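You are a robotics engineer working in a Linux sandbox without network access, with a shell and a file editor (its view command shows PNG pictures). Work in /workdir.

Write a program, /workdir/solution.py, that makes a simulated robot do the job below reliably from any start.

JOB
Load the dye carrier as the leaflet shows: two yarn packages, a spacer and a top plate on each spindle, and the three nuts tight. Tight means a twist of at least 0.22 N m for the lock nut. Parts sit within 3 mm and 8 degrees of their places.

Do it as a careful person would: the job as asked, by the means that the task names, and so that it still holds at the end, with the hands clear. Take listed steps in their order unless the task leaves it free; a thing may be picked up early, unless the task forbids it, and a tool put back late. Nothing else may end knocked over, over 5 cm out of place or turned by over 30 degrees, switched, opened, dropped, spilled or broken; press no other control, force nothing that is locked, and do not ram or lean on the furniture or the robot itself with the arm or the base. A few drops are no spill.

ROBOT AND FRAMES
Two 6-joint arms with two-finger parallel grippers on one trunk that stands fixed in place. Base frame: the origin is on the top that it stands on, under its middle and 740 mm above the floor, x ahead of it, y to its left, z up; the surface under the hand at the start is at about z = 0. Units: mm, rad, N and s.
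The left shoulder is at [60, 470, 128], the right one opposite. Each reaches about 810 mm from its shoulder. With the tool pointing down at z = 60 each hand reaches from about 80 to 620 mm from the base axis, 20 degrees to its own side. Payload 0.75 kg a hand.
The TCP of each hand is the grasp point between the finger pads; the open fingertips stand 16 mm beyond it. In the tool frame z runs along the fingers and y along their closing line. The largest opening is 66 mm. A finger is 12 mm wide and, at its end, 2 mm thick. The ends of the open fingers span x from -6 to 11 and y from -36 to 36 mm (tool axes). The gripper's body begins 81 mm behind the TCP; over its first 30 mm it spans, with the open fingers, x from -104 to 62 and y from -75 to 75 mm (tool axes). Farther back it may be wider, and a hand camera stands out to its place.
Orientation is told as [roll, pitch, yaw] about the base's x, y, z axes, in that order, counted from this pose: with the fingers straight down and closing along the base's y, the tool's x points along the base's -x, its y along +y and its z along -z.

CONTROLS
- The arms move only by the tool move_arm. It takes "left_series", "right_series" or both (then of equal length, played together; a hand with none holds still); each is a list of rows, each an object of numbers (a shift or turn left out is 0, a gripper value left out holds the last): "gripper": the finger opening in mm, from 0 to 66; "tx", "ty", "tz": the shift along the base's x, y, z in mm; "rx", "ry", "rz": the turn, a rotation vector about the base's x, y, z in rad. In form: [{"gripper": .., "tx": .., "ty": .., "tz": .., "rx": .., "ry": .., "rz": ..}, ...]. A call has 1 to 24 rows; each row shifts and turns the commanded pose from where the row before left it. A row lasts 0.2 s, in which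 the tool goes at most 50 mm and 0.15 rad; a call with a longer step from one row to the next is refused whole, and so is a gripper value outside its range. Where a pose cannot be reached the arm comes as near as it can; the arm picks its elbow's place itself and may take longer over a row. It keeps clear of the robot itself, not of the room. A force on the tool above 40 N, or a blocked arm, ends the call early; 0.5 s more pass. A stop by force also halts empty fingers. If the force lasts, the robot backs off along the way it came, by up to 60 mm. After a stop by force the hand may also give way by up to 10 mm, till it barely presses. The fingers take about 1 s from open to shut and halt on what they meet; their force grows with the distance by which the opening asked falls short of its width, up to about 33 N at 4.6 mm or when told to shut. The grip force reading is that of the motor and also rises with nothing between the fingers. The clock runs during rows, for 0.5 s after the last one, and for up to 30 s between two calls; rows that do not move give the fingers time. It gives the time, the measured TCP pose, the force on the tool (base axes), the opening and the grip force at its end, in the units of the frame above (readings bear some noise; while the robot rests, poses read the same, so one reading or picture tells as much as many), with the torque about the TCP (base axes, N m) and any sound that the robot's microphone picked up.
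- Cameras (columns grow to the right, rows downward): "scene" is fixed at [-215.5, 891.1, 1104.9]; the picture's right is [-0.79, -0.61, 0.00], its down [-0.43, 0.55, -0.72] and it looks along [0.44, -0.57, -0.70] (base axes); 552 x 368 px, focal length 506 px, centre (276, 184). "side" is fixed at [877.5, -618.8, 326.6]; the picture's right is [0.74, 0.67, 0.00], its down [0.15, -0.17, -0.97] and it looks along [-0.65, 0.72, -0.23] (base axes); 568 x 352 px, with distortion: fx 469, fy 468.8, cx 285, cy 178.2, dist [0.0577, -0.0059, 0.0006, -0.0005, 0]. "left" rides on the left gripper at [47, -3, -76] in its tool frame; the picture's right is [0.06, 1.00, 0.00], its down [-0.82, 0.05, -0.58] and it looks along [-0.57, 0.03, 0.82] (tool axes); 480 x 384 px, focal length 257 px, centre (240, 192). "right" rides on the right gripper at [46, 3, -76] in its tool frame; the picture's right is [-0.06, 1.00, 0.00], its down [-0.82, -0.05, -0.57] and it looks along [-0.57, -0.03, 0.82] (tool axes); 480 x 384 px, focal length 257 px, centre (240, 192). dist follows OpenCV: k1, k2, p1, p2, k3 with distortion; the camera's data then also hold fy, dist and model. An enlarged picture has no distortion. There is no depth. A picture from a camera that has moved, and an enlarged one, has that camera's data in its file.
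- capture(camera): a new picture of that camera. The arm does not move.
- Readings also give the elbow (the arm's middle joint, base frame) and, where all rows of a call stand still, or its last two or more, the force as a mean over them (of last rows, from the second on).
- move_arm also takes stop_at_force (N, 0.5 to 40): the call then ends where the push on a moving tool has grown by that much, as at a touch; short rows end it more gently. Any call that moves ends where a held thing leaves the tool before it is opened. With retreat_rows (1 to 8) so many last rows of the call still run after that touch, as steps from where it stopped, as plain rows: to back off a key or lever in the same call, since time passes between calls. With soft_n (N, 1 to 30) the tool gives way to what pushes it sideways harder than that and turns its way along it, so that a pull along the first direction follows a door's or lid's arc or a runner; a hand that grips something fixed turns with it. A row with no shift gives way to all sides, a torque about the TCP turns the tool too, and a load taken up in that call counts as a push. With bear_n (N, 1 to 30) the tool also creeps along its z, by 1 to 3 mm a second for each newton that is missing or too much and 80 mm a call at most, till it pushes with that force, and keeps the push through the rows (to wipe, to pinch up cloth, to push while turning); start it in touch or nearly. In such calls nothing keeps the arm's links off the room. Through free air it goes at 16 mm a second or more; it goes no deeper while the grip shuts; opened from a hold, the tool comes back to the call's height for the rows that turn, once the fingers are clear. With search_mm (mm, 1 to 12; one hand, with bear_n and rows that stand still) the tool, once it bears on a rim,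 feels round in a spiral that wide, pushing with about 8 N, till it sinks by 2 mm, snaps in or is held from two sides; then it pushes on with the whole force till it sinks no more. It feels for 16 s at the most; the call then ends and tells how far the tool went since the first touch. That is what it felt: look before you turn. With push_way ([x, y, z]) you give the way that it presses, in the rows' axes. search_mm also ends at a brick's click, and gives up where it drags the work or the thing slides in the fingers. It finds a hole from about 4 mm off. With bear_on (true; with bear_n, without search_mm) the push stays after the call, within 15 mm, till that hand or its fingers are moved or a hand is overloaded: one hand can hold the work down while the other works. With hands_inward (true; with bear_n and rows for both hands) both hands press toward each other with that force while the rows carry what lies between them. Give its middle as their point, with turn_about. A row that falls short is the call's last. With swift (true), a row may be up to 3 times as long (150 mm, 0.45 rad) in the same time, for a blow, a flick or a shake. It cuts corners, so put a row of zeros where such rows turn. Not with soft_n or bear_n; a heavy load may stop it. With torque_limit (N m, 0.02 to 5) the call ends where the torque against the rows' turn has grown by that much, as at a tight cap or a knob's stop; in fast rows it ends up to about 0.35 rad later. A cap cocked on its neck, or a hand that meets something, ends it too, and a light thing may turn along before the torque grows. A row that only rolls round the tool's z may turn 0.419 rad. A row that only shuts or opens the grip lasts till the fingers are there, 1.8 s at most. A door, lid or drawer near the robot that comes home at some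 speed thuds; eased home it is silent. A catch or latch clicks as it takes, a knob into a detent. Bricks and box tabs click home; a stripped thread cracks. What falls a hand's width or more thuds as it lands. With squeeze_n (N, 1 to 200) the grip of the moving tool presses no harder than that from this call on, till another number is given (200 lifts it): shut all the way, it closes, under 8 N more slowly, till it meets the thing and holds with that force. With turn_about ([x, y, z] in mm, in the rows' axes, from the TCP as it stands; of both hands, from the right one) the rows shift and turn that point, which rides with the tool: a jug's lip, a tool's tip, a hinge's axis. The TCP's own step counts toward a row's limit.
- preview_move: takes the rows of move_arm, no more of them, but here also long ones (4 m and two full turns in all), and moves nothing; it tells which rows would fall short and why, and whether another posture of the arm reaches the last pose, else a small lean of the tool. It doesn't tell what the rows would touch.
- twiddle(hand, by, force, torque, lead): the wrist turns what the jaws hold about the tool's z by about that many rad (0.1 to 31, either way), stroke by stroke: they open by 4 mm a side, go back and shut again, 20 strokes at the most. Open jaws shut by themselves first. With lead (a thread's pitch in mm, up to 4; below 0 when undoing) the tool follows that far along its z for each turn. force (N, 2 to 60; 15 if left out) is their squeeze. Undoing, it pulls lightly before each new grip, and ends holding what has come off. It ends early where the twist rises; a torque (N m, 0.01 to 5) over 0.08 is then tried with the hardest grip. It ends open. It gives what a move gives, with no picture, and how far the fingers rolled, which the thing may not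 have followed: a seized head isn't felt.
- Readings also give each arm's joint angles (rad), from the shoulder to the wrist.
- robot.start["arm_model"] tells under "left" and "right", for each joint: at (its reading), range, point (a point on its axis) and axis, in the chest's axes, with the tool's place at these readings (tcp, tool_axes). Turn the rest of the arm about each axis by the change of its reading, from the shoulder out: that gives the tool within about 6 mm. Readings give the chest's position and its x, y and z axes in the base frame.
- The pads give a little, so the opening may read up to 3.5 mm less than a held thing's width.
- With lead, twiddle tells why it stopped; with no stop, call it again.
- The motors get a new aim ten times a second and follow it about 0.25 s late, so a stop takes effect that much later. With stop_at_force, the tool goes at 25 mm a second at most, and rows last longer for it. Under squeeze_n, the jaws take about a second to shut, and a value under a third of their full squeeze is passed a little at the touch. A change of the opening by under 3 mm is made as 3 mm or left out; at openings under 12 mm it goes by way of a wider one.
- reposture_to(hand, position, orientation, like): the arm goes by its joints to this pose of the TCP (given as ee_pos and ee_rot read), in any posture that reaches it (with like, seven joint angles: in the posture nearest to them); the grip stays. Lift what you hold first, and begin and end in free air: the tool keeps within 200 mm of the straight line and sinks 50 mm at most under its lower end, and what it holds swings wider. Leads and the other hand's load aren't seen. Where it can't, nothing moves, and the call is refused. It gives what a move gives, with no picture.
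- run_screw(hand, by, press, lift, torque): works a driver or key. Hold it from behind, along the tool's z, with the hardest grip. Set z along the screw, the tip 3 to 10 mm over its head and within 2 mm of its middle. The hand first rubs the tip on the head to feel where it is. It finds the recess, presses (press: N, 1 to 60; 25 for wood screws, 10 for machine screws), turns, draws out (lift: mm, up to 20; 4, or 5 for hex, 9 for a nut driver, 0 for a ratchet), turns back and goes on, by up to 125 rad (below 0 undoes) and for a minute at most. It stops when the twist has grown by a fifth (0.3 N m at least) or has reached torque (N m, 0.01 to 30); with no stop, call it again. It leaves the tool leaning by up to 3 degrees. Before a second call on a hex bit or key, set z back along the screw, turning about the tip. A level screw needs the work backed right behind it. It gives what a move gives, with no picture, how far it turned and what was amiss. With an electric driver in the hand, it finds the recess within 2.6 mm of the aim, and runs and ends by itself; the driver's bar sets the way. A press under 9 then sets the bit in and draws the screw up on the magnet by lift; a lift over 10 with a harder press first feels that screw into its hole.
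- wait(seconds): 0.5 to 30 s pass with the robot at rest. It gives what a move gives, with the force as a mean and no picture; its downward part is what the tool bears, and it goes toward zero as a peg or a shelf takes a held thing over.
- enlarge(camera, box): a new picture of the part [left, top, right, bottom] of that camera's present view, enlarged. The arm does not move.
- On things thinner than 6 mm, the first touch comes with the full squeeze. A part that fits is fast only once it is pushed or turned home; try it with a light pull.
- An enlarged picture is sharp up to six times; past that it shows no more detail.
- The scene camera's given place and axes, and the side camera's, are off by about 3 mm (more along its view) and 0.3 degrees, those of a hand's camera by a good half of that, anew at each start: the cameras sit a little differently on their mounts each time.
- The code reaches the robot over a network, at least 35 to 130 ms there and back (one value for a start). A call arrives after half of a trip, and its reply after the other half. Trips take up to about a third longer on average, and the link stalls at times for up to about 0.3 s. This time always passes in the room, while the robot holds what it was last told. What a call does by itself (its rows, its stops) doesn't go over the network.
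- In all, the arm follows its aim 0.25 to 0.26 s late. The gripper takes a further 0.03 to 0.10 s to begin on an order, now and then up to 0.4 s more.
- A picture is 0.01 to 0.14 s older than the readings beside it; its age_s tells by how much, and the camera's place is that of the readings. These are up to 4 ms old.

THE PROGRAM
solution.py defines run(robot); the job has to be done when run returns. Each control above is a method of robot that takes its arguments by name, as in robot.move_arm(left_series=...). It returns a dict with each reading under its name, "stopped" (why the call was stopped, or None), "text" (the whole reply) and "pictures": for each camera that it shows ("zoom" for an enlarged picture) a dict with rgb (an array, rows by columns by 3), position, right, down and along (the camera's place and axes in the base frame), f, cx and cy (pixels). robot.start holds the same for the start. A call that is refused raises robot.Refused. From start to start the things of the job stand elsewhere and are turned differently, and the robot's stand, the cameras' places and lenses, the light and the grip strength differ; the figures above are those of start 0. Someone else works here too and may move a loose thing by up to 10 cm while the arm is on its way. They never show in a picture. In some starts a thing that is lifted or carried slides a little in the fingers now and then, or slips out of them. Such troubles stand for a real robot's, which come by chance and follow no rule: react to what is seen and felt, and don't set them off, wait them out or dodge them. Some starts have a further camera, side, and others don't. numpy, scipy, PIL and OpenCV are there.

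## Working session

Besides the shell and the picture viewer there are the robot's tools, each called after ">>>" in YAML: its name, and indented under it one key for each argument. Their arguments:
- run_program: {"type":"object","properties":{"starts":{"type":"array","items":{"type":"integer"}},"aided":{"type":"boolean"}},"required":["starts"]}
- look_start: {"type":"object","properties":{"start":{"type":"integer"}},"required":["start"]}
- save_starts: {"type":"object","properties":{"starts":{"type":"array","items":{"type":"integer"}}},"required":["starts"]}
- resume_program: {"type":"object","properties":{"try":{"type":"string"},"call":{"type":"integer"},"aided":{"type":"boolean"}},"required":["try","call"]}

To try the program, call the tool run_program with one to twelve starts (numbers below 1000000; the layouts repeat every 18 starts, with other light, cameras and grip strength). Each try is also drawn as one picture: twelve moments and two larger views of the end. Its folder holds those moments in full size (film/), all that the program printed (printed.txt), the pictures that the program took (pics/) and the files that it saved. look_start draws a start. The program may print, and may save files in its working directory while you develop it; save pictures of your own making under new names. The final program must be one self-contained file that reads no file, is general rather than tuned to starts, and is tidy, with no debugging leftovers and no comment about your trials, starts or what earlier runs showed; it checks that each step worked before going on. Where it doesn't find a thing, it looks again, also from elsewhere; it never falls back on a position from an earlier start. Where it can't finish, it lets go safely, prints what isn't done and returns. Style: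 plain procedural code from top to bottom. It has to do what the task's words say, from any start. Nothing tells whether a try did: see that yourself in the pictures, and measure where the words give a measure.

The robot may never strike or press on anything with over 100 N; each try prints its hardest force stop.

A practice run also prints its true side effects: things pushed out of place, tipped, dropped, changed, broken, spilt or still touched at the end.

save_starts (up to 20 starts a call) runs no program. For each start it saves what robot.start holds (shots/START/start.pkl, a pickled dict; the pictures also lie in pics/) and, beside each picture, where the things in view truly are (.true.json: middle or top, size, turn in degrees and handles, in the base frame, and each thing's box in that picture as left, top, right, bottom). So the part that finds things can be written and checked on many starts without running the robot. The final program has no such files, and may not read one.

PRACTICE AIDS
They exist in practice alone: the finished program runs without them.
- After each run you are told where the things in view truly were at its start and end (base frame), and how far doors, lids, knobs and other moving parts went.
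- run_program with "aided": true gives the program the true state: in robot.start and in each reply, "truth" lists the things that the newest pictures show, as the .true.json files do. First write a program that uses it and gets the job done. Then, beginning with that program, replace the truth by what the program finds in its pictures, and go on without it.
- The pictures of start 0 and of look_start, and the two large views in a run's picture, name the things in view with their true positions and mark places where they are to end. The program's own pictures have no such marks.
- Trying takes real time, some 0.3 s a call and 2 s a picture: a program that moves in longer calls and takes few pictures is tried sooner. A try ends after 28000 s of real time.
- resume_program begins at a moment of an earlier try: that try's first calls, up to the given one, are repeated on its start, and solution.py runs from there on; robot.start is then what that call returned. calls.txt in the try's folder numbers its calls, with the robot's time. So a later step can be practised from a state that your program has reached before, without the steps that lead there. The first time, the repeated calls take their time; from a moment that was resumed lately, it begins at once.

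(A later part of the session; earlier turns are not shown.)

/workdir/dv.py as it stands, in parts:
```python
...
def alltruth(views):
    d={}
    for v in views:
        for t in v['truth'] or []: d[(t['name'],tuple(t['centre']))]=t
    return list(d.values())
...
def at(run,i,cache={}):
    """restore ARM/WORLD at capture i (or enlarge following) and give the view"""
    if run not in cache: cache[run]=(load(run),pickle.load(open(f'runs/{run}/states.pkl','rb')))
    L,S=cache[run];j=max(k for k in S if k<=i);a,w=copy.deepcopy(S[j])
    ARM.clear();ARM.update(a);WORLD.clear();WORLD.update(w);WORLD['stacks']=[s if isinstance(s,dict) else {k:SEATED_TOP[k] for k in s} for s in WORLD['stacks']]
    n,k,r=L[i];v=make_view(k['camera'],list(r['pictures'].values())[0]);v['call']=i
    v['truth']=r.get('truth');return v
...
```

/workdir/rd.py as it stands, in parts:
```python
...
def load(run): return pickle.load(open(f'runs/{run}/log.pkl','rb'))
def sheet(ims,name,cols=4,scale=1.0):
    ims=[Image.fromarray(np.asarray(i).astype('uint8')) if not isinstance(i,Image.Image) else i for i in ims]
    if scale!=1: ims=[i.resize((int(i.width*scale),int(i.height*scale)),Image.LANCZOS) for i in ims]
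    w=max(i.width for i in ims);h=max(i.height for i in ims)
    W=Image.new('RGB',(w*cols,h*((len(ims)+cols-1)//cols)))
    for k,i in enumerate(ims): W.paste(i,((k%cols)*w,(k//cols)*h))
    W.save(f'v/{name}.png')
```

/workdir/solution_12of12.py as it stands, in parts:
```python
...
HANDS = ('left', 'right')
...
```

```bash
cd /workdir; cat src/p6* src/p7* src/x_log.py src/x_drop.py src/x_state.py; cat dv.py rd.py
```

```text
# ---------------------------------------------------------------- tightening the nuts
# Where the hand can stand upright over a nut, the wrist rolls right round. Farther out the hand has
# to lean; it then swings about the nut's axis in shorter strokes, so that the pads need not slip.

NUT_HOME = 175
FULL_ROLL = 2.9
PULL_STEP = 0.035
FREE_TWIST = 0.14
AIMED_TWIST = 0.36
LEAST_TWIST = 0.26


def turning_pose(plan, swing):
    """The joint vector with the nut's knurl between the pads and the hand swung round by `swing`, or None."""
    index, tilt, heading = plan['index'], plan['tilt'], plan['heading']
    if plan['span'] < FULL_ROLL:
        tilt, heading = np.arcsin(np.sin(tilt) / np.cos(swing)), heading + swing
    axes = about_z(heading) @ about_y(np.pi - tilt)
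    knurl = np.r_[WORLD['spindles'][index], WORLD['stacks'][index]['nut'] - 5]
    q = inverse(plan['hand'], knurl - 6 * axes[:, 2], axes)
    return q if q is None or plan['span'] < FULL_ROLL else np.r_[q[:5], -swing]


def plan_turning(index):
    """The most upright way to turn a nut, or None."""
    cylinders, fingers = obstacles(), finger_points(OPENING['nut'])
    cylinders = cylinders[np.hypot(*(cylinders[:, :2] - WORLD['spindles'][index]).T) > 1]
    best = (np.inf, None)
    for tilt in np.radians([0, 1.5, 3, *range(6, 38, 2)]):
        span = FULL_ROLL if tilt < 0.06 else np.arctan(0.33 / np.sin(tilt))
        for hand in HANDS:
            for heading in np.radians(np.arange(0, 360 if tilt else 1, 10)):
                plan = {'hand': hand, 'index': index, 'tilt': tilt, 'heading': heading, 'span': span}
                way = [turning_pose(plan, swing) for swing in np.linspace(-span, span, 9)]
                cost = 100 * tilt + 0.5 * max(posture_cost(hand, q) for q in way)
                if cost < best[0]:
                    cost += 200 * max(0.45 - min(elbow_bend(hand, q) for q in way), 0)
                if (cost < best[0] and np.abs(np.diff(way, axis=0)).max() < 1
                        and all(clearance(hand, q, cylinders, fingers) > 10 for q in way)):
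                    best = (cost, plan)
    return best[1]


def measure_nut(view, index):
    """Find the carrier and how high the nut stands on its spindle. False if either isn't seen."""
    if not track_carrier(view):
        return False
    stack = WORLD['stacks'][index]
    top = np.r_[WORLD['spindles'][index], stack['nut']]
    fit = max((fit_part([view], 'nut', top, UP, 0.4, rise, 0.003) for rise in (1.5, 5)), key=lambda fit: fit['quality'])
    if not confirmed(view, fit, 0.2):
        return False
    stack['nut'] = fit['top'][2]
    return True


def reach_nut(robot, plan):
    """Bring the open fingers down round the nut, swung back for a stroke."""
    hand = plan['hand']
    if not travel(robot, hand, raised(hand, turning_pose(plan, plan['span']), 245)):
        return False
    set_fingers(robot, hand, 66)
    for back, step in ((24, 30), (0, 9)):
        seen = measure_nut(look(robot, hand), plan['index'])
        q = turning_pose(plan, plan['span'])
        if not seen or q is None:
            return False
        tcp, axes = forward(hand, q)[:2]
        glide(robot, hand, tcp - back * axes[:, 2], axes, step)
    plan.update(trim=np.zeros(6), swing=plan['span'])
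    return True


def roll_wrist(robot, plan, q, opening, **options):
    """Roll the tool to the last angle of q; given an opening, first set the fingers and ease the arm toward q.

    Rolling shakes the joints out of their friction, so the command makes up for the sag alone.
    """
    hand = plan['hand']
    arm, goal = ARM[hand], reading_for(hand, q)
    neutral, command, rows = command_for(hand, goal, np.zeros(6)), arm['command'], []
    if opening is not None:
        command = np.r_[(neutral + plan['trim'])[:5], command[5]]
        rows = [{'gripper': opening}] + rows_between(forward(hand, arm['command']), forward(hand, command))
    angle = neutral[5] - command[5]
    count = int(abs(angle) / 0.41) + 1
    spin = forward(hand, command)[1][:, 2] * angle / count
    rows += [dict(zip(('rx', 'ry', 'rz'), spin.tolist()))] * count
    reply = take_readings(robot.move_arm(**{hand + '_series': rows}, **options))
    if opening and abs(angle) > 2:
        plan['trim'] = np.clip(plan['trim'] + 0.5 * (goal - arm['joints']), -DEAD_BAND, DEAD_BAND)
    return finish_move(robot, hand, reply, np.r_[command[:5], neutral[5]], np.zeros(6))


def stroke(robot, plan, swing, opening, **options):
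    """Set the fingers and turn the hand about the nut as far as `swing`. False if it is stopped on the way."""
    hand = plan['hand']
    path = [turning_pose(plan, angle) for angle in joint_line(plan['swing'], swing, 0.12)]
    if any(q is None for q in path):
        return False
    if plan['span'] == FULL_ROLL:
        arrived = roll_wrist(robot, plan, path[-1], opening, **options)
        swing = -true_joints(hand)[5]
    else:
        arrived = follow(robot, hand, path, bool(opening), opening, **options)
        closing = tool_pose(hand)[1][:, 1]
        swing = wrapped(np.arctan2(-closing[0], closing[1]) - plan['heading'])
    plan['swing'] = np.clip(swing, -plan['span'], plan['span'])
    note('  stroke', swing, nut_offset(plan), twist(hand), ARM[hand]['force'], ARM[hand]['opening'])
    return arrived


def nut_offset(plan):
    """How far the nut is from its place between the pads, along the tool's axes."""
    tcp, axes = tool_pose(plan['hand'])
    knurl = np.r_[WORLD['spindles'][plan['index']], WORLD['stacks'][plan['index']]['nut'] - 5]
    return (knurl - tcp) @ axes - (0, 0, 6)


def centre_on_nut(robot, plan):
    """Look at the nut and make sure that the open fingers stand round it."""
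    if not measure_nut(look(robot, plan['hand']), plan['index']):
        return False
    for allowed in ((2.5, 3.5, 5), (3, 4, 5.5), (3.5, 5, 6)):
        q = turning_pose(plan, plan['swing'])
        note('  offset', nut_offset(plan), truth(robot))
        if (np.abs(nut_offset(plan)) < allowed).all():
            return True
        if q is not None and norm(nut_offset(plan)) < 16:
            tcp, axes = forward(plan['hand'], q)[:2]
            glide(robot, plan['hand'], tcp - 14 * axes[:, 2], axes)
            glide(robot, plan['hand'], tcp, axes, step=7)
    return False


def twist(hand):
    """The torque that the hand puts on the nut: the mean of the reading about z and of the wrist roll's own."""
    torque, along = ARM[hand]['torque'], tool_pose(hand)[1][:, 2]
    return (torque[2] + torque @ along / along[2]) / 2


def grips_nut(hand):
    return abs(ARM[hand]['opening'] - GRIP_WIDTH['nut']) < 2.5


def near_seat(index):
    return WORLD['stacks'][index]['nut'] < NUT_HOME + 3.5


def runs_freely(robot, plan):
    """Grip the nut and turn it by one stroke. False where it resists, as on meeting its seat.

    Near the seat the wrist rolls in short steps, so that the twist is felt before the pads slip.
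    """
    step, limit = 2 * np.pi, 0.2
    if near_seat(plan['index']):
        step, limit = (0.3, 0.2) if plan['span'] == FULL_ROLL else (step, 0.12)
    for count, swing in enumerate(joint_line(plan['swing'], -plan['span'], step)):
        if not stroke(robot, plan, swing, None if count else 0, torque_limit=limit) or twist(plan['hand']) > FREE_TWIST:
            return False
    return True


def pull(robot, plan):
    """Grip the nut and turn it a little about its own axis, step by step. Gives the twists that it bore."""
    hand, twists = plan['hand'], []
    arm = ARM[hand]
    set_fingers(robot, hand, 0)
    while len(twists) < 8 and max(twists, default=0) < AIMED_TWIST and grips_nut(hand):
        tcp, axes = forward(hand, arm['command'])[:2]
        command = inverse(hand, tcp, about_z(-PULL_STEP) @ axes, arm['command'])
        if command is None:
            break
        reply = take_readings(robot.move_arm(**{hand + '_series': [{'rz': -PULL_STEP}]}))
        if not finish_move(robot, hand, reply, command, np.zeros(6)):
            break
        twists.append(twist(hand))
        plan['swing'] -= PULL_STEP
    note('  twists', np.array(twists), arm['force'], arm['opening'], nut_offset(plan))
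    return twists


def pull_tight(robot, plan):
    """Turn a seated nut on till the pads slip. Gives 'tight', 'seated' or 'loose'.

    The pads bear the most on a flat of the knurl, so the pulls go on over several flats. Between
    pulls the fingers are centred anew, since slipping makes the nut walk in them.
    """
    twists = [0, 0]
    for swing in PULL_STEP * np.array([12, 4, -4, 10, 2, -6]):
        stroke(robot, plan, swing, OPENING['nut'])
        if not centre_on_nut(robot, plan):
            return 'seated'
        if not near_seat(plan['index']):
            return 'loose'
        twists = sorted(twists + pull(robot, plan))
        WORLD['twists'][plan['index']] = twists[-1]
        if twists[-1] >= AIMED_TWIST:
            return 'tight'
        if twists[-1] < FREE_TWIST:
            return 'loose'
    return 'tight' if twists[-2] >= LEAST_TWIST else 'seated'


def screw_down(robot, plan, state):
    """Run the nut down stroke by stroke and pull it tight. Gives 'tight', 'seated' or 'loose'."""
    for _ in range(int(30 / plan['span']) + 4):
        if state == 'loose' and not centre_on_nut(robot, plan):
            break
        if state == 'seated' or not runs_freely(robot, plan):
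            state = pull_tight(robot, plan)
            note('  pulled', state)
            if state != 'loose':
                break
        stroke(robot, plan, plan['span'], OPENING['nut'])
    return state


def tighten(robot, index):
    state = 'loose'
    for _ in range(8):
        plan = plan_turning(index)
        note('TIGHTEN', plan)
        if plan and park(robot, HANDS[plan['hand'] == 'left']) and reach_nut(robot, plan):
            state = screw_down(robot, plan, state)
            let_go(robot, plan['hand'], 'nut', SPINDLE_TIP + 40)
            if state == 'tight':
                return True
            if measure_nut(look(robot, plan['hand']), index):
                continue
        survey_again(robot)
    return False


# ---------------------------------------------------------------- the job

def do_job(robot):
    """Load the parts in the leaflet's order, then tighten the nuts. Stops at a part that can't be loaded."""
    if not first_survey(robot):
        return
    for kind in ORDER:
        for index in range(3):
            if not load_part(robot, kind, index):
                return
    for index in range(3):
        WORLD['tight'][index] = tighten(robot, index)


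def report():
    undone = [f'{missing(kind)} x {kind} not loaded' for kind in ORDER if missing(kind)]
    if not all(WORLD['tight']):
        undone.append(f"{WORLD['tight'].count(False)} x nut not tightened")
    if undone:
        print('Not done:', ', '.join(undone))
    else:
        print('The carrier is loaded. The nuts are tight at {:.2f}, {:.2f} and {:.2f} N m.'.format(*WORLD['twists']))


def run(robot):
    WORLD.update(stacks=[{}, {}, {}], loose=[], clutter=[], bare=[], rims=np.zeros((0, 4)), spindles=None,
                 carrier_seen=False, surveys=0, twists=[0, 0, 0], tight=[False, False, False])
    for hand in HANDS:
        set_up_arm(robot.start, hand)
    try:
        do_job(robot)
    except robot.Refused as refusal:
        print('The robot refused a move:', refusal)
        for hand in HANDS:
            empty_hand(robot, hand)
    for hand in HANDS:
        park(robot, hand)
    report()


import time, pickle, copy, traceback
np.set_printoptions(suppress=True,linewidth=250,precision=2)
class Log:
    def __init__(s,robot):
        s.r=robot; s.log=[('start',{},robot.start)]; s.start=robot.start; s.Refused=robot.Refused; s.t=0; s.states={}
    def __getattr__(s,n):
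        def f(**k):
            r=getattr(s.r,n)(**k); s.log.append((n,k,r)); s.t=r.get('t') or s.t
            for h in ARM:
                if h+'_ft_force' in r: ARM[h]['force']=np.array(r[h+'_ft_force'])
            if n=='capture': s.states[len(s.log)-1]=copy.deepcopy((ARM,WORLD))
            return r
        return f
    def save(s):
        pickle.dump(s.log,open('log.pkl','wb'));pickle.dump(s.states,open('states.pkl','wb'))
LOG=[]
def note(*a):
    print('%3d %3.0f'%(len(LOG[0].log)-1,LOG[0].t) if LOG else '',*['%.2f'%x if isinstance(x,(float,np.floating)) else x for x in a],flush=True,file=LOG[1])
def truth(robot):
    for n,k,r in robot.log[::-1]:
        if 'truth' in r: return [(t['name'][:4],t['centre'],t['yaw']) for t in r['truth'] if 'carrier' in t['name'] or ('nut' in t['name'] and t['centre'][2]>100)]
real_run=run
def run(robot):
    robot=Log(robot);LOG[:]=[robot,open('notes.txt','w')]
    try: real_run(robot)
    except Exception: traceback.print_exc(file=__import__('sys').stdout)
    finally: robot.save();print('cpu',round(time.process_time()))


NAME={'cotton':'cotton','spacer':'spacer','polyester':'polyester','plate':'top plate','nut':'nut'}
def true_parts(robot,kind):
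    T=robot.capture(camera='scene')['truth']
    return [t for t in T if NAME[kind] in t['name']]
def drop(robot,hand,index,rng):
    grip=ARM[hand]['held']; c,h,_=plan_release(hand,grip,index)
    goal=inverse(hand,*pose_over_spindle(grip,index,h,*BESIDE_SPINDLE)); a=ARM[hand]['command']; b=goal+a-true_joints(hand)
    n=max(9,int(np.abs(b-a).max()/0.3)+1); k=int(rng.integers(0,n//2+1)); rows=[]
    Q=np.linspace(a,b,n+1)
    for i in range(min(k+3,n)):
        p,q=forward(hand,Q[i]),forward(hand,Q[i+1])
        rows.append(dict(zip(('tx','ty','tz','rx','ry','rz'),np.r_[q[0]-p[0],turn_vector(q[1]@p[1].T)].tolist())))
        if i==k: rows[-1]['gripper']=66
    at=forward(hand,Q[min(k+1,n)])[0]
    try: r=take_readings(robot.move_arm(**{hand+'_series':rows},swift=True)); finish_move(robot,hand,r,Q[len(rows)],np.zeros(6))
    except robot.Refused as e: note('refused',e)
    ARM[hand]['held']=None; set_fingers(robot,hand,66)
    return at
def do_job(robot):
    first_survey(robot)
    rng=np.random.default_rng(int(abs(WORLD['carrier'][0][0])*100))
    for kind in ('nut','plate','cotton','polyester'):
        for n in range(4):
            _,hand,part,grip,heading=plan_transfer(kind,n%3)
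            if not hand: break
            park(robot,HANDS[hand=='left'])
            before=[t['centre'] for t in true_parts(robot,kind)] if n==0 else before
            if pick_up(robot,hand,part,grip,heading)!='done': continue
            at=drop(robot,hand,n%3,rng); park(robot,hand)
            T=true_parts(robot,kind)
            new=[t for t in T if all(norm(np.subtract(t['centre'],b))>1.5 for b in before)]; before=[t['centre'] for t in T]
            print('DROP',kind,part['top'].round(),'at',at.round(),[(t['centre'],t['tilt']) for t in new])
            for t in new:
                if t['tilt']<10 and norm(np.subtract(t['centre'][:2],WORLD['carrier'][0][:2]))>110 and t['centre'][2]>0: WORLD['loose'].append({'kind':kind,'top':np.array(t['centre'])+HEIGHT[kind]/2*UP,'axis':UP,'shunned':[0,.5,1,1.5,2,2.5]})
< truncated lines 340-343 >
...9s3N1zyasuX1jcZ8/40Xri/sP6rnPR710mY3Dql/06kLdp86Pq69rqLN5uPdbt8Rjjqn77CXv33rjHDUl5eb/++O+si2plNupDs1e79zOHvPNfuf+7L1hq9zetzjUU/Z8un5qREPVhx6a8bN+dM7VWT5h/1+RzzqwxOOvvTT/nuq9YB7OuoYbbeKgxsKNbcKan5xbLpJc2nt0SEHD794j0ddc7puVbY9u2LShYw+1+teLv/lkVP9fheP2ljvZt7XY8Wjfny99f/uqMf2emp6r2NeTVrJU/s7j0/TLHPN+Gpa5L0e9dA1/Yu/OipdV8cNG/t3gnqs9+I3N8WjjimbuvUDfaVw1Lvz8vCoB97TUf8wvvCFaLdX4xttmvXWAof/28iXhrU62Ocej3pRzWvR5xMS1Ue/yet/44FhFW998rvmH/Goz9UMTz56RhzXCiPk3o661SfHnm402as5UzazV593zP4PjlxMP5N3r0e999ec11t0fUm9Lv6XnacG6iomf5fZQmE2pu/7bc23o8Sj/j2mEI66pFaew15698Pe+dLX5291NWi+jkx+d9sDLv+NK52LHjjT7R4Pu/e0CFWnhG4Vp6+eNha361uRZ7l5QGE6jhhjGXPt5ql7KfbZeyp2yk+d3o1qQKZh6rEdn/U2++s8XTj0vt33uvRlHv5DkzhLXbH2oU/tC1MGqlcdPzZK4ahnxo2Z/HEncWD/n6NOJ9ewOQ67dDIlp85O/9nAF9s1tMl/vlVW7KffGnLfEJW9VNbYITYeX43G7avTuFqH0b46jTVF1Wnsq05jb8jG+eIbnFCNxu2r07iKTlF45eo0rqJTFF65Oo2r6BSFxqE7RaFxdTpF46lO48KQjQuq04Ni4yp6UOGVq9O4ih5UeOXqNK6iBxUah+5Bhcahe1ChcegeVGhcnR7UuEM2dlanu8XGVXS3witXp3EV3a3wytVpXEV3KzQO3d0KjUN3t0Lj0N2t0Dh0dys0Dt3druos5mLjKsaGwiuH7m6FV65O4yrGhsIrV6dxFWNDoXHosaHQOPTYUGgcemy4xTc4sRqNq+huhVeuTuMqulvhlavTuIruVnjl6jSuorsVGofuboXGobtboXF1uruKpaCwOmNDbFzF2FBoHLoHFQ6jOo2r6G6FV65O4yq6W6Fx6O5WaBy6uxUah+5uhcbV6e4qVn6Fxq6QjT3VGUhi4yoGksIrV6dxFaNO4ZWr07iKUafwytVpXMWoU2gcetQpNA496hQahx51Co1DjzqFxqFHnULj0KPOW51RJzauYtQpvHJ1Glcx6hReuTqNqxh1Cq9cncZVjDqFxqFHnULj0KNOoXHoUafQOPSoU2gcetT5qtPdYuMqulvhlavTuIruVnjl6jSuorsVGofuboXGobtboXHo7lZoHLq7FRqH7u6i6tRZbFxFncXGVdRZoXHoOis0Dl1nhcah66zQOGSdNcXVOGalxiGPWalxyGNWaiw75vSS+jazIS8tJ13xUed/PpDTc+vGK/HvPenS/K80/ssx5VqNaWyd5368WKD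5fN/En7aNj/H/cqXG+HdOeDW7PnncV+dYhD/wENTmsOanu2ylQ+qV1EtNtloNd/tk6IbVIxI3DndrIh0fdLtwqYM/LPhLernA2/hw+32OVa/cDtzInlJaUttqyFU4+mGVNYbUZocfHaYKvPuDVwKfAI7+nP2LefWDXztpTszdmr/s9yLNu5d3pP61K0nIP+sxa435ZiA/bNIL+bytI3+K/KdIc+Psuhbrb4o5+f2v1gkr1sSQHzRrfLKQr7x1rdMvNYo1C7/3urIbpii9/tf7axVrftuR2uWFOWI+dc7mpE/rFGue3zL4RIc2qULuSGp3a0k9MiQ295h1e7mYp3WZ8NaUBsWan9e1eP5otzQhH3HjbK/cRsWafuRAP9kg5uTn7oprUqyZWXZq+evqdCHvOWtNVv/7iqU6j8zdJubtEpvVfrRZsdSu/uDYDCFv0tGxpN4DxZoJU+ZsfvyomP9z7XD/y82LNaR8OWGpmUJ+sVx18PuWxZqOpBDHL4n5kRllls8eLNa4cwbt3WjPEvJtI2s3Wdq6WLMztcuEOf+K+YYOWSumtSmW3keEaYpByMm4GWBqV6yxkELG3GcUctIvJ+PbF2tI9819cp6Yk/ftVnUo1rQkha75aLaQk9dt8djjxZos0kEnVop5UrvEdQ2eLNaQ7l/zae8cIdddLB96pWOxVOekNz8T88gNHc4f7Fys0ZM3aBmYK+RdJkyZ+EWXYs3HLZ7fMnSXmLfWXWy3vFuxpjb5AZ1G5gl5g9a6zTN6FGtImTvWPinmZF7FW3oVS/Pk8MlMk5CTcXs1oU+xNA5mfHZFzH/wukqinqb9v3iHyizkpO4dn3imWLPXPKLg2fFiLr2vRs/S8fHS+9+I+Tunlo+71r9Y0yGrX+cWDS1CTob134dVdPzUnKgTc58r582KqGJpnh678oaYk2HZ8z0NHV/rxx0SczLsdpZEF0vj9NWdD1uFnKw7mbaBdPyl99eLORk2NUdri6V+ilqxXMylumlepOOzVcsLYk7G5bMdY4ql47wysZtNyEm3/tBkKB2/269axPz64Rnm34cVaypUG5YmbRDz08svNzo2nI7vwl1/iznpt/e/jC3W3B+x8OXn1HYhJ68bvSKOjv9uKyeK+dr6rX98Lb5YWgfrttom5tK67Eig8+PkpMYOISfrXvMxo4qldWDTtZfE3JUz6KPoRDp/Xte/KebkfQ3pPLZYU7+1zrj7iJgn1G5y7r4kOr8GqNrlC/mgveYJf+qLpXHQZlWKmEcs/L7tiRQ6//5o9b6YP5bV79MtacVSHXZPviTmzUhdV2XQ+fn+9R4FQk7+c2V2Fv0TNcXJdsVcc+KzwLye/bR4/pPW/XVDTHR9eKObmJP1a9+kYyZpnbhY+oSYk3E/bPXTZrp+zW2r+Pt7veU1S+/j+/ktxFw6bxeTeS2trwubiLk0fw1NLNL8KF9cR8zJj/0xLt5C1/93/hXP/2T8fRW5yCLVeeWyP8Sc9O/7Hc9a6PnpvV/FnJz3ZzbrZpXW2Tkrzoo5OS2abtmttI4fnBBzclwvn/3cKo0D75ofxJyM2357atvo+f3DXWJO3nabT4fapPNA1sffiDlZf2ssK7XR/cf6L8ScrG9nS47bpHE6YuMnYi6tC/mP2+n+6NM1Yk7G5Vp9jl06DtXn74o5ed03YtbbpX3KuvJFYi7t7yL+sUt17vjlm2JOyp7YbqBDmj8Lt7wq5mRcqeuXOKRx1OzbyWJOzu+PXTvgkNaPKdu8Yq7a0KH+8Yfz6fn5O4eYk+Xll29S86X107wrV8zJ9/d++EE+3T/sSRdz8rY+mX89n76P/WPFnHT7/InPFdD9zffxYi6Ni9yJBVI/DTo0TMzJeSslYUcB3X8dGSTm5H1rn3/AKY3DHscjxZycl5/qkuik+8MfnxZzsv+5r8UypzTPWp/qJuakrNdvX3TS/euZJ8ScDLtD53u7pH1y7Z/bijnp18/3u110HT/fQszJ+afs869c0nn88sUmYj6j7NSk9xq66f7/1zpiTqaPYfYINx1/J2+J1w/ksIe5F7jp+PrpkphL++u00246fi4cE3My7Fvqniqk4+PyDjEn/fL3M9ZC2v/XPxNzsm79+OjmQtq/Nz8Qc7q/qemh/ffv22JO5uX7fwz20P6pWSLm5Pw88+TrHlr/eh4xJz/WvP2IR0O6/3KjHDGXzi//e9RL93fhY8ScfL/fIoOXHmeLoWJO1p22U9d56XVaa5WYk+6tYfnLS/fXj3QVczPpgNHP++j+/vE2Yk7Oy98NnO6T9pE5nRuLOXlfa7vv89Hrm+7/iNeXZNq/8eBDRfT6qs8vYi7tO2smF9Hru37HxZysG4m/rAhcX0buFPOwu1zfSnn/qMC+9SG9U8jJealBbn8zXR8/eFj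MybDbv6SvWVqHdZGHxPM7Ob639/c20/P3njfEnMz7tDo9zHT8J+vEnLxu935dzLR/rzcQc1KfG8aOZnr+n/yNuD8h89e/6DEzvT55cLyYk/PL9L2PmOl5bpVKzEn/jKjVJrB/UN0U91/Svqrvg2Y6P3f/T8yl81tWczMdf3qTmJN1Ze3b4YH9x7WnxJyMy4Ldjc30/DDpZ3H/KY2bGg3M0j6iQ6ulYk7q0jCiTmD/snKsmJPDPpBRw0zXj+ceUtzfPtvnlonOj13fK+6/d8y7bqL7n6TZYk7KNu72JRM9P10dIubSdUHqTyZ6HT2pnpiTfp+4/biJ7p9abhGvL6Rx3+MHE13fVvjEnOxLVpTuMtH527+/mJP1sf/f35jo/mvnH+L1EzmuXUnlJnp+HLdOzKVx8c0GEx2HV3LE/P8r7N5j5SzOO467kdtQ2jRLUi4C4jrUBZdLQ9CSclnaZWvWYe1sWLaHw8kBneXc73v2fnt3z3IJEIpaI5Mqpa0wDS1NICJUBBEg0QJBvdA2DgkRSUlktxARFFAuiIBIo74zu89U8x3P6/xz9OEn22fmnWfeZ2ZjHzXsMx8s6v7txp1uHu6LN+27r6j33+Nfcs+P4b5xwpt3F/X+ct/dbq6+78nPFJNnhwO5cNLNw/jiJ/cV9fv52RPcXPX1p3+qqOvr8Xvd83FYP4Xbry/q+jl0ipurvvAnraKeh6373fN5OK5PjpeLev3vPNbN1bnxK8tFvb73Xu/eD4Tr9/OnzRT1+i29dcT7icStk8P1+emim4d9wddfyw/X35d/4N5/fOe2A9fl9w7X1/evdfPwv7/x6K7h+nnX8+79i6r7bZcM18fpe908nJ6Tbjp/+Pz3PO3e/4T7+v0/PGf4fIsXuXm4LVzy8dOHz2//Q4tOrv7ch7cVdX//6E43D/eF6ZNPLOr3z4t3u/db6ty3+d6i7r+2nOjm4fv9lpffXUxeGA5kx5+792vqvb9nS1HvQ5f/qpuH43rgi2+t6/5sLXDv99S9wgk/Wdfngzt+5t4fqvNd54fr+v33yLKbq77r8OF13b9997B7fxkujzfT313X54dfXu3m4bzd+sBz68m3wn3kdw9OO3n42E5537Pr+s/ZvdvN1bpuPL2ezIcb0cpX3fPflqOcb7cc5XwcPv///etdfb0/FJpHfL/+xn3b9f3WsVOBm4dldd7s25uqzzp4bd/Nw/dPtv2Q7h8+fc1Nbh7W3/K+pU29v07e6uZhXX3yHz64qfaJ7Z+43c3D+rrnie/0dP1dvc/Nw+f+lefu6Ok6GL/TzVXf98rlPf1+uuozbh6+N9/45a/01HP+yNjfuHlYH7HjH+vq/SV/wM3D99dZZ5W7av0+eeW9bh6um92XntnVdZ77RzcP982Z8f8O1O+z54oH3Dxc3721uwJ9Pvz4F908rOu7brwyUPX57Y897ObhuB75q2MD3R/tfdTNw2n9xoNPdfQ+tucJNw/X52vPtDu6f8sM3Fz1dy+e11F1+qOPfu2I/dmOn746PL/s/hc3D5978pjPtnWfmv53Nw+/72u2Tbb1Pn3ZQTf/WtjfxN/f1vefu77l5uq9lnm2pes39YKbh/vKg4UbW/p+89IX3Tysi3+rX9zS9wvJQ24ePtcf3P6zpn4P/fFLbq6+r8/e39T70yWvHLE+P/Dlmaa+n0z8yM1V//T1sG9W9yMX/9jNw8cy9vI3G+o5nXPRG26u1v07f9bQ79kL3nJzdX993K6Gvl/8w1+4uep/zvhFXZ/jP7LF7d/Dfe3pSx6u6/vD87e6ubrXzK/W9fslfoyb16e2vbO0o677iPN+082/H/Yv/Rdr+n7qwzE3Tx/cOO8v76ypOr/63N92c3WueGBvTb8/P3SSm4d9wdJTW2tqHP9zzqlurvqPF56o6j7p7O1uHtb9Pa9Xq2ofXD9rh5uH6/aJredUdX9w5k43D+f9hZNfrqjn/PbOs91c9Q/n/m1F98dnnOvmt+x/7L27xyq6Dzw97ubqvXfteyq6//m9C9w8rOvdlWfK+p5kR8LN1fv/U92yPl+clnTznbWp3t3nl9V7/K4P7nLzfeF//9JrJd3fbf+om4fvzS89+/clvU/8zl43D/vGbxy+tqTPZx+4ws3Dun3t58eX1P3Cg6f+qZurdfdb/zk8P55ytZuH87Zjx80buo8/+Ro333KU8+3w66gv7Y/+JTZ7fYWdpT9X6/qxDxW9uf7l/+zPh79+w5urc+nnOv58+Pv7c9W33vz+kjdX74XalD9X57uZ+/252p+u/Lk/V+ezS/+k7M318P/Cn6vvbtt/+XN1r/SeMyreXNX9O2V/rvaXV7/qz9W++8KxVW+up/8qf67ee4/8nT8P39uH733dn6u+Y/9FNW+u9ocbbvbn6nyw8Zw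/149fPjc6Qq76++yyPz9ZD9Cfq775rHc1vPm5+g/w5+pz6WPu8udptfxe9uc6/nDTm6u+6ltdf67ONU//qz9Xfe1Dx7e8ufrc+cB1/lwv/y/48/epb+9tf67OPauXtb25erqTd/hzde6//Hv+XPUtF/x+x5ure5szav5cT8+T/jzsD8LfIfDmqnx/erU/V/fzh+/15+rcdPDH/vzX9QLuenN1bv3Crf5823ABefPPh9vHbdt73jyuH6A/V/d6i4/6c9UXX7V105vr5XGFPy/oAfhzVd2nveLPdX2e3Pfm+kvyKLl5/17nzfVzOGbamw/XuT9/XH+fM958uE/7c/0ePGvWm6s//riH/flwnc15c70MnvHnw31y3pvr99C3/fnwPb/gzYfP2Z/rOtpY9ObDfcqf6/fADUvefPieXfbmuo/Z78/1Oj51xZsP9wl/rvfhc1a9+fA95891H/FHa9582Kf58+d1na57c70PvuDPh++ZojfXy+dVf66f34Ub3ny4zflz/Xyf8ue6T/m1kjfXw8v482Gf6M/1+vimP9d9/Illb67XzzX+XH17tx3w53p9veTPh+/RijfXw1vz57qPecif6/X5pj8f9pFVb67Xb8+f6z7+aX+u1/e7a95c3S+/vsef6/W/z58P37P+XNfHSXVvrvuca/25rp97/Pmwz/Tnur7ObHhz3eev+3N9Tvknfz48Z/lzfU68+Gjv16O9n9337+PW+93N7f7Azaes/sLNn7f6Eze3+xs3t/sjN7f7Kzf/nNWfubnd37m53R+6ud1furndn7q53d+6ud0fu/n3rP7aze3+3M3t/t7N7fOBm9vnCze3zydubp9v3Pw463zk5vb5ys3t85mb2+c7N7fPh25uny/d3D6furl9vnVz+3zs5vb52s3t87mb2+d7N7fvB9zcvl9wc/t+ws1ft+433Ny+H3Fz+37Fze37GTe373fc3L4fcnP7fsnNT7Pup9zcvt9yc/t+zM3t+zU3t+/n3Ny+33Nz+37Qza+y7hfd3L6fdHP7ftPN7ftRNz/bul9186R1P+v79f7cvh/2n18j86Odj5P96Pd7sh/dH4R5ZH8R5pH9SZhH9jdhfllUf5TsR/dXyX50f5bsR/d3w7//4O8Pwzyyv0z2o/vTZD+6vw3zyP442Y/ur5P96P482Y/u75P96PNBmEeeL8I88nwS5pHnm2Q/+nyU7Eefr5L96PNZsh99vkv2o8+HyX70+TLMX486n4Z55Pk22Y8+H4f5cVHna6kv3/lc6sd3vpf68N0PyPr33S/I+vbdT8j69d1vyPr03Y/I+vPdr8j68t3PhPlU1P2OrA/f/VCYXxh1vyTP13c/lexH328l+9H3Y2Eeeb+W7I/ek/488n4v2Y++H0z2o+8XwzzyfjLZj77fDPPI+9Ewj7xfTfZH98j+PPJ+N8z3R90PR5xvh/+s8/R15SP8cISP/cfW///LzqmDe7eM/rdr9LuOfu6XcQduwy24CTfgOlyDq3AFLsMleMN2fx1ehZfhRXgenoWn4YJt+blfxhPwGJyDM3AKjsMxWLo1cQJOw1k4D4/Dk/CUbfm5X8Yz8By8AC/BK/AaXLQtP/fLuASX4QpchWtwHW7ATXh06t6yd/jV1Ju4A7fhFtyEG3AdrsFVuAKX4RK8YdvUm3gVXoYX4Xl4Fp6GC7ZNvYkn4DE4B2fgFByHY7DUmzgBp+EsnIfH4Ul4yrapN/EMPAcvwEvwCrwGF22behOX4DJcgatwDa7DDbgJS71dOfxq6k3cgdtwC27CDbgO1+AqXIHLcAnesG3qTbwKL8OL8Dw8C0/DBdum3sQT8BicgzNwCo7DMVjqTZyA03AWzsPj8CQ8ZdvUm3gGnoMX4CV4BV6Di7ZNvYlLcBmuwFW4BtfhBtyEpd6uGn419SbuwG24BTfhBlyHa3AVrsBluARv2Db1Jl6Fl+FFeB6ehafhgm1Tb+IJeAzOwRk4BcfhGCz1Jk7AaTgL5+FxeBKesm3qTTwDz8EL8BK8Aq/BRdum3sQluAxX4Cpcg+twA27CUm+fGH419SbuwG24BTfhBlyHa3AVrsBluARv2Db1Jl6Fl+FFeB6ehafhgm1Tb+IJeAzOwRk4BcfhGCz1Jk7AaTgL5+FxeBKesm3qTTwDz8EL8BK8Aq/BRdum3sQluAxX4Cpcg+twA27CqDf5uc3GHTiAu/DoU/oto7/FbupX3IHbcAtuwg24DtfgKlyBy3AJ3rBt6le8Ci/Di/A8PAtPwwXbpn7FE/AYnIMzcAqOwzFY6lecgNNwFs7D4/AkPGXb1K94Bp6DF+AleAVeg4u2Tf2KS3AZrsBVuAbX4QbchFtwG+7AAdyFpX7l59tL/Yo7cBtuwU24AdfhGlyFK3AZLsEbtk39ilfhZXg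Rnodn4Wm4YNvUr3gCHoNzcAZOwXE4Bkv9ihNwGs7CeXgcnoSnbJv6Fc/Ac/ACvASvwGtw0bapX3EJLsMVuArX4DrcgJtwC27DHTiAuzDqdzD6f+VtGc3zgf7A8nY4uQn34C4cwB24DbfgJtyA63ANrsIVuAyX4A3bZn8Qr8LL8CI8D8/C03DBttkfxBPwGJyDM3AKjsMxWPYHcQJOw1k4D4/Dk/CUbbM/iGfgOXgBXoJX4DW4aNvsD+ISXIYrcBWuwXW4ATfhFtyGO3AAd+EeLPvDaF7N/jDydtjsD+Ie3IUDuAO34RbchBtwHa7BVbgCl+ESvGHb7A/iVXgZXoTn4Vl4Gi7YNvuDeAIeg3NwBk7BcTgGy/4gTsBpOAvn4XF4Ep6ybfYH8Qw8By/AS/AKvAYXbZv9QVyCy3AFrsIB3IV7sNTraFzbrx9YNvUrOWzqV9yDu3AAd+A23IKbcAOuwzW4ClfgMlyCN2yb+hWvwsvwIjwPz8LTcMG2qV/xBDwG5+AMnILjcAyW+hUn4DSchfPwODwJT9k29SuegefgBXgJXoHX4KJtU7/iElyGK3AXlvocfV+mHkc29Sg5bOpR3IO7cAB34DbcgptwA67DNbgKV+AyXII3bJt6FK/Cy7ZNfYhzcAZOwXE4Bkt9iBNwGs7CeXjctlmf4qJtsz7FJbgMV+AuLOtzVCdmfY5s1qfksFmf4h7chQO4Y9s8P3EOzsApOA7HYHl+4gSchrNw3raZT7HM5+g5HpD5HHk7bOZXctjMr7gHd+HAtplPcQ7OwCk4DsdgmU9xAk7DWThv28ynWOZzVAdm/kY28yc5bOZP3IO7cGDbzJ84B2fgFByHY7DMnzgBp+EsnLct89cf7RMyX2KZL5PDMl/GPbgLB7ZlvoxzcAZOwXE4Bu+0xyfzZZyGs3DetpmvEsYnDmyb8YlzcAZOwXE4Bsv4xAk4DWfhvG0zPnkvyPcvzsEZOAXH4Rgs3784AafhLJy3LfcXxgEs45P3nIxPnIMzcAqOwzFYxidOwGk4C+dtm/GJA1jGJ+dCGZ84B2fgFByHY7CMT5yA03AWzts24xMHsIxP7sFkfOIcnIFTcByOwTI+cQJOw1k4b9uMTxzAGJ+8z/pyzyfjFefgDJyC43AMlvGKE3AazsJ522a84gDuwhiv3E+IC33bh+DC9SPLPajMlzgHZ+AUHIdjsMyXOAGn4Syct23mSxzAXbgHb9o28zXyIZjzdUgs98Yyf+IcnIFTcByOwTJ/4gSchrNw3raZP3EAd+EevGnbzN/Ih+AC5svMn9yzy/yJc3AGTsFxOAbL/IkTcBrOwnnbZv7EAdyFe/CmbTN/Ix+CzfzJ5xAyX+IcnIFTcByOwTJf4gSchrNw3raZL3EAd+EevGnbzNfIh2AzX/I5jcyXOAdn4BQch2OwzJc4AafhLJy3LZ83GXfgAO7CPXjTtpm/kc38yb24zJc4B2fgFByHY7DMlzgBp+EsnLdt5kvcgQO4C/fgTdsFzI+ZLzlXy3yJc3AGTsFxOAbLfIkTcBrOwnnbZr7EHTiAu3AP3rRt5kvuGWR+xDk4A6fgOByDZX7ECTgNZ+G8bTM/4g4cwF24B2/aNvMjnyvJ/IhzcAZOwXE4Bsv8iBNwGs7CedtmfsQdOIC7cA8efZW/jSzzYZyDM3AKjsMxGH/7WebDOA1n4bxtmQ/jDhzAXbgHy7xgPgaYjwHmY4D5GGA+BpiPAeZjgPkYYD4GmI8B5mOA+RhgPgaYjwHmY8D5GL3HzXoQ5+AMnILjcAyW9SBOwGk4C+dtm/Ug7sAB3IVl38D4Bxj/AOMfYPwDjH+A8Q8w/gHGP8D4Bxj/AOMXy+eFxivwGly0LZ/HGJfgNtyBA1jm94bhV7m/Fcv9rclhub817sFdOIA7cBtuwU24AdfhGlyFK3AZLsEbtuXzQuNVeBlehOfhWXgaLtiWz++NJ+AxOAdn4BQch2Ow7A/iBJyGs3AeHocn4Snb8vm98Qw8By/AS/AKvAYXbUs9GpfgMlyBq3ANrsMNuAm34DbcgQNY3jcjy34glv3A5LDsB8Y9uAsHcAduwy24CTfgOlyDq3AFLsMleMO27AfGq/AyvAjPw7PwNFywLfuB8QQ8BufgDJyC43AMlvelOAGn4Sych8fhSXjKtuwHxjPwHLwAL8Er8BpctG3ez+ISXIYrcBWuwXW4ATfhFtyGO3AAS39w4/Cr6Q9GNv2B5LDpD8Q9uAsHcAduwy24CTfgOlyDq3AFLsMleMO26Q/Eq/AyvAjPw7PwNFywbfoD8QQ8BufgDJyC43AMlv5AnIDTcBbOw+PwJDxl2/QH4hl4Dl6Al+AVeA0u2jb9gbgEl+EKXIVrcB1uwE24BbfhDhzAXf2vn9VuubP2B/8HbBo7jg=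='

def restore(robot):
    import pickle,base64,zlib
    S=pickle.loads(zlib.decompress(base64.b64decode(STATES)))
    r=robot.wait(seconds=0.5)
    key=min(S,key=lambda k:sum(np.abs(np.array(r[h+'_joint angles'])[MOVING_JOINTS]*S[k][1][h]['signs']-S[k][1][h]['joints']).sum() for h in HANDS))
    t,a,w=S[key];ARM.update(a);WORLD.update(w);take_readings(r);print('restored',key)
    WORLD['stacks']=[s if isinstance(s,dict) else {k:SEATED_TOP[k] for k in s} for s in WORLD['stacks']]
    return key
import pickle,time,sys,glob
import numpy as np
from rd import load,sheet
src=''.join(open(f'/workdir/src/{f}').read() for f in sorted(__import__('os').listdir('/workdir/src')) if f.startswith('p'))
note=lambda *a:print(*a) if VERB else None
VERB=0
exec(compile(src,'all','exec'),globals())
np.set_printoptions(suppress=True,linewidth=200,precision=2)
NAMES={'cotton':'cotton','spacer':'spacer','polyester':'polyester','plate':'top plate','nut':'nut'}
SURV=['011_start18']+[f'012_start{s}' for s in (19,20,21,22,23,25,26,28)]
SURV2=[f'013_start{s}' for s in (20,21,22,28)]
def replay(run,cal=None,only=None):
    L=load(run);st=L[0][2];views=[]
    for h in HANDS:
        set_up_arm(st,h)
        if cal: ARM[h].update(cal[h])
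    WORLD.update(stacks=[{},{},{}],loose=[],spindles=None,clutter=[],bare=[],rims=np.zeros((0,4)),surveys=0)
    truth=st.get('truth')
    for i,(n,k,r) in enumerate(L):
        if 'left_joint angles' in r: take_readings(r)
        truth=r.get('truth',truth)
        if only is not None and i not in only: continue
        for c,p in r.get('pictures',{}).items():
            h=k.get('camera',c)
            if h in HANDS:
                v=make_view(h,p);v['call']=i;v['truth']=truth;v['opening']=ARM[h]['opening'];views.append(v)
    return views
def alltruth(views):
    d={}
    for v in views:
        for t in v['truth'] or []: d[(t['name'],tuple(t['centre']))]=t
    return list(d.values())
def tops(T,kind): return np.array([np.array(t['centre'])+[0,0,HEIGHT[kind]/2] for t in T if NAMES[kind] in t['name']])
def overlay(v,shape,place,frame,im=None,s=1,col=(0,255,0)):
    if im is None: im=cv2.resize(v['rgb'],None,fx=s,fy=s,interpolation=cv2.INTER_CUBIC).clip(0,255).astype(np.uint8)
    P,_=outline(shape,(v['eye']-place)@frame)
    for u in (project(v,P@frame.T+place)+.5)*s-.5:
        if abs(u).max()<5000: cv2.circle(im,tuple(int(x) for x in np.round(u*16)),12,col,-1,cv2.LINE_AA,4)
    return im
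def crop(im,u,h):
    return cv2.getRectSubPix(im,(2*h,2*h),(float(u[0]),float(u[1])))
import copy
def at(run,i,cache={}):
    """restore ARM/WORLD at capture i (or enlarge following) and give the view"""
    if run not in cache: cache[run]=(load(run),pickle.load(open(f'runs/{run}/states.pkl','rb')))
    L,S=cache[run];j=max(k for k in S if k<=i);a,w=copy.deepcopy(S[j])
    ARM.clear();ARM.update(a);WORLD.clear();WORLD.update(w);WORLD['stacks']=[s if isinstance(s,dict) else {k:SEATED_TOP[k] for k in s} for s in WORLD['stacks']]
    n,k,r=L[i];v=make_view(k['camera'],list(r['pictures'].values())[0]);v['call']=i
    v['truth']=r.get('truth');return v
def raw(run,i,cache={}):
    if run not in cache: cache[run]=load(run)
    return list(cache[run][i][2]['pictures'].values())[0]['rgb']
import pickle,sys
import numpy as np
from PIL import Image
def load(run): return pickle.load(open(f'runs/{run}/log.pkl','rb'))
def sheet(ims,name,cols=4,scale=1.0):
    ims=[Image.fromarray(np.asarray(i).astype('uint8')) if not isinstance(i,Image.Image) else i for i in ims]
    if scale!=1: ims=[i.resize((int(i.width*scale),int(i.height*scale)),Image.LANCZOS) for i in ims]
    w=max(i.width for i in ims);h=max(i.height for i in ims)
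    W=Image.new('RGB',(w*cols,h*((len(ims)+cols-1)//cols)))
    for k,i in enumerate(ims): W.paste(i,((k%cols)*w,(k//cols)*h))
    W.save(f'v/{name}.png')
```

```bash
cd /workdir; export PYTHONPATH=$PYTHONPATH:/workdir OMP_NUM_THREADS=1 OPENBLAS_NUM_THREADS=1; cut -c1-300 src/x_drop.py | tail -8; cat mkresume.py | cut -c1-300; for s in 118 6007 10006; do tail -3 runs/029_start$s/calls.txt | cut -c1-200; done
cat > t_ly0.py <<'E'
from dv import *
for run in ('029_start6007','029_start118','029_start10006'):
    L=load(run);S=pickle.load(open(f'runs/{run}/states.pkl','rb'))
    idx=[i for i in S if L[i][1]['camera'] in HANDS][-12:]
    print(run,idx,len(L))
    V=[at(run,i) for i in idx]
    for t in alltruth(V): print('  ',t['name'],t['centre'],t.get('tilt'),t.get('yaw'))
    sheet([v['rgb'] for v in V],'ly_'+run,cols=4)
E
python3 t_ly0.py
```

```text
            T=true_parts(robot,kind)
            new=[t for t in T if all(norm(np.subtract(t['centre'],b))>1.5 for b in before)]; before=[t['centre'] for t in T]
            print('DROP',kind,part['top'].round(),'at',at.round(),[(t['centre'],t['tilt']) for t in new])
            for t in new:
                if t['tilt']<10 and norm(np.subtract(t['centre'][:2],WORLD['carrier'][0][:2]))>110 and t['centre'][2]>0: WORLD['loose'].append({'kind':kind,'top':np.array(t['centre'])+HEIGHT[kind]/2*UP,'axis':UP,'shunned':[0,.5,1,1.5,2,2.5]})
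                else: WORLD['clutter'].append((*t['centre'][:2],RADIUS[kind]+12,t['centre'][2]+30))
    survey(robot)
def report(): pass
"""usage: mkresume.py run call  -> src/x_state.py with ARM/WORLD as at that capture (several pairs allowed; picked by the robot's time)"""
import sys,pickle,base64,zlib
out={}
for run,call in zip(sys.argv[1::2],sys.argv[2::2]):
    S=pickle.load(open(f'runs/{run}/states.pkl','rb'));L=pickle.load(open(f'runs/{run}/log.pkl','rb'))
    call=int(call);a,w=S[call]
    t=[r.get('t') for n,k,r in L[:call+1] if r.get('t') is not None][-1]
    out[(run,call)]=(t,a,w)
    print(run,call,t,w['stacks'])
open('src/x_state.py','w').write('STATES=%r\n'%base64.b64encode(zlib.compress(pickle.dumps(out))).decode()+'''
def restore(robot):
    import pickle,base64,zlib
    S=pickle.loads(zlib.decompress(base64.b64decode(STATES)))
    r=robot.wait(seconds=0.5)
    key=min(S,key=lambda k:sum(np.abs(np.array(r[h+'_joint angles'])[MOVING_JOINTS]*S[k][1][h]['signs']-S[k][1][h]['joints']).sum() for h in HANDS))
    t,a,w=S[key];ARM.update(a);WORLD.update(w);take_readings(r);print('restored',key)
    WORLD['stacks']=[s if isinstance(s,dict) else {k:SEATED_TOP[k] for k in s} for s in WORLD['stacks']]
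    return key
''')
290 446.4 s wait
291 446.5 s capture
292 449.4 s reposture_to
310 430.5 s wait
311 430.6 s capture
312 433.4 s reposture_to
293 418.2 s wait
294 418.4 s capture
295 421.3 s reposture_to
029_start6007 [277, 280, 283, 286, 289, 292, 296, 299, 302, 305, 308, 311] 313
   dye carrier [366.0, 61.0, 90.0] 0 -88.0
   cotton package [307.0, 354.0, 32.0] 90 -31.0
   spacer [335.0, -131.0, 10.0] 0 -90.0
   polyester package [270.0, 486.0, 22.0] 180 89.0
   top plate [431.0, -76.0, 15.0] 19 170.0
   cotton package [239.0, 96.0, 27.0] 90 -82.0
   spacer [334.0, -211.0, 10.0] 0 -90.0
   polyester package [384.0, 255.0, 27.0] 0 -24.0
   top plate [418.0, -211.0, 12.0] 0 -91.0
   cotton package [469.0, 139.0, 30.0] 180 -109.0
   spacer [334.0, -291.0, 10.0] 0 -90.0
   polyester package [282.0, 146.0, 27.0] 90 -153.0
   top plate [402.0, -240.0, 19.0] 18 -61.0
   lock nut [246.0, -99.0, 15.0] 21 10.0
   lock nut [294.0, -98.0, 17.0] 45 81.0
   lock nut [152.0, -125.0, 8.0] 180 -96.0
029_start118 [257, 260, 263, 266, 269, 272, 276, 279, 282, 285, 288, 291] 293
   dye carrier [325.0, 45.0, 90.0] 0 -90.0
   cotton package [328.0, 262.0, 35.0] 0 -113.0
   spacer [334.0, -130.0, 10.0] 0 -90.0
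   polyester package [300.0, 328.0, 27.0] 0 -55.0
   top plate [405.0, -98.0, 16.0] 11 -81.0
   cotton package [146.0, 305.0, 27.0] 90 -64.0
   spacer [334.0, -210.0, 10.0] 0 -90.0
   polyester package [425.0, 250.0, 27.0] 0 104.0
   top plate [407.0, -194.0, 17.0] 12 -90.0
   cotton package [447.0, 138.0, 27.0] 90 -166.0
   spacer [334.0, -290.0, 10.0] 0 -90.0
   polyester package [254.0, 160.0, 27.0] 29 155.0
   top plate [391.0, -137.0, 16.0] 10 180.0
   lock nut [285.0, -213.0, 13.0] 0 52.0
   lock nut [287.0, -127.0, 13.0] 0 98.0
   lock nut [231.0, -132.0, 13.0] 0 97.0
029_start10006 [260, 263, 266, 269, 272, 275, 279, 282, 285, 288, 291, 294] 296
   dye carrier [245.0, -9.0, 90.0] 0 -94.0
   cotton package [364.0, 304.0, 38.0] 22 -111.0
   spacer [283.0, -179.0, 10.0] 0 -92.0
   polyester package [306.0, 299.0, 27.0] 0 -17.0
   top plate [365.0, -182.0, 12.0] 0 -92.0
   cotton package [164.0, 85.0, 27.0] 90 150.0
   spacer [280.0, -259.0, 10.0] 0 -92.0
   polyester package [383.0, 231.0, 27.0] 0 -169.0
   top plate [330.0, -146.0, 17.0] 12 145.0
   cotton package [343.0, 169.0, 35.0] 0 -87.0
   spacer [233.0, -345.0, 10.0] 0 -90.0
   polyester package [194.0, 176.0, 32.0] 90 167.0
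   top plate [358.0, -342.0, 12.0] 0 -95.0
   lock nut [390.0, -197.0, 14.0] 12 -30.0
   lock nut [220.0, -149.0, 13.0] 2 111.0
   lock nut [253.0, -198.0, 14.0] 13 86.0
```

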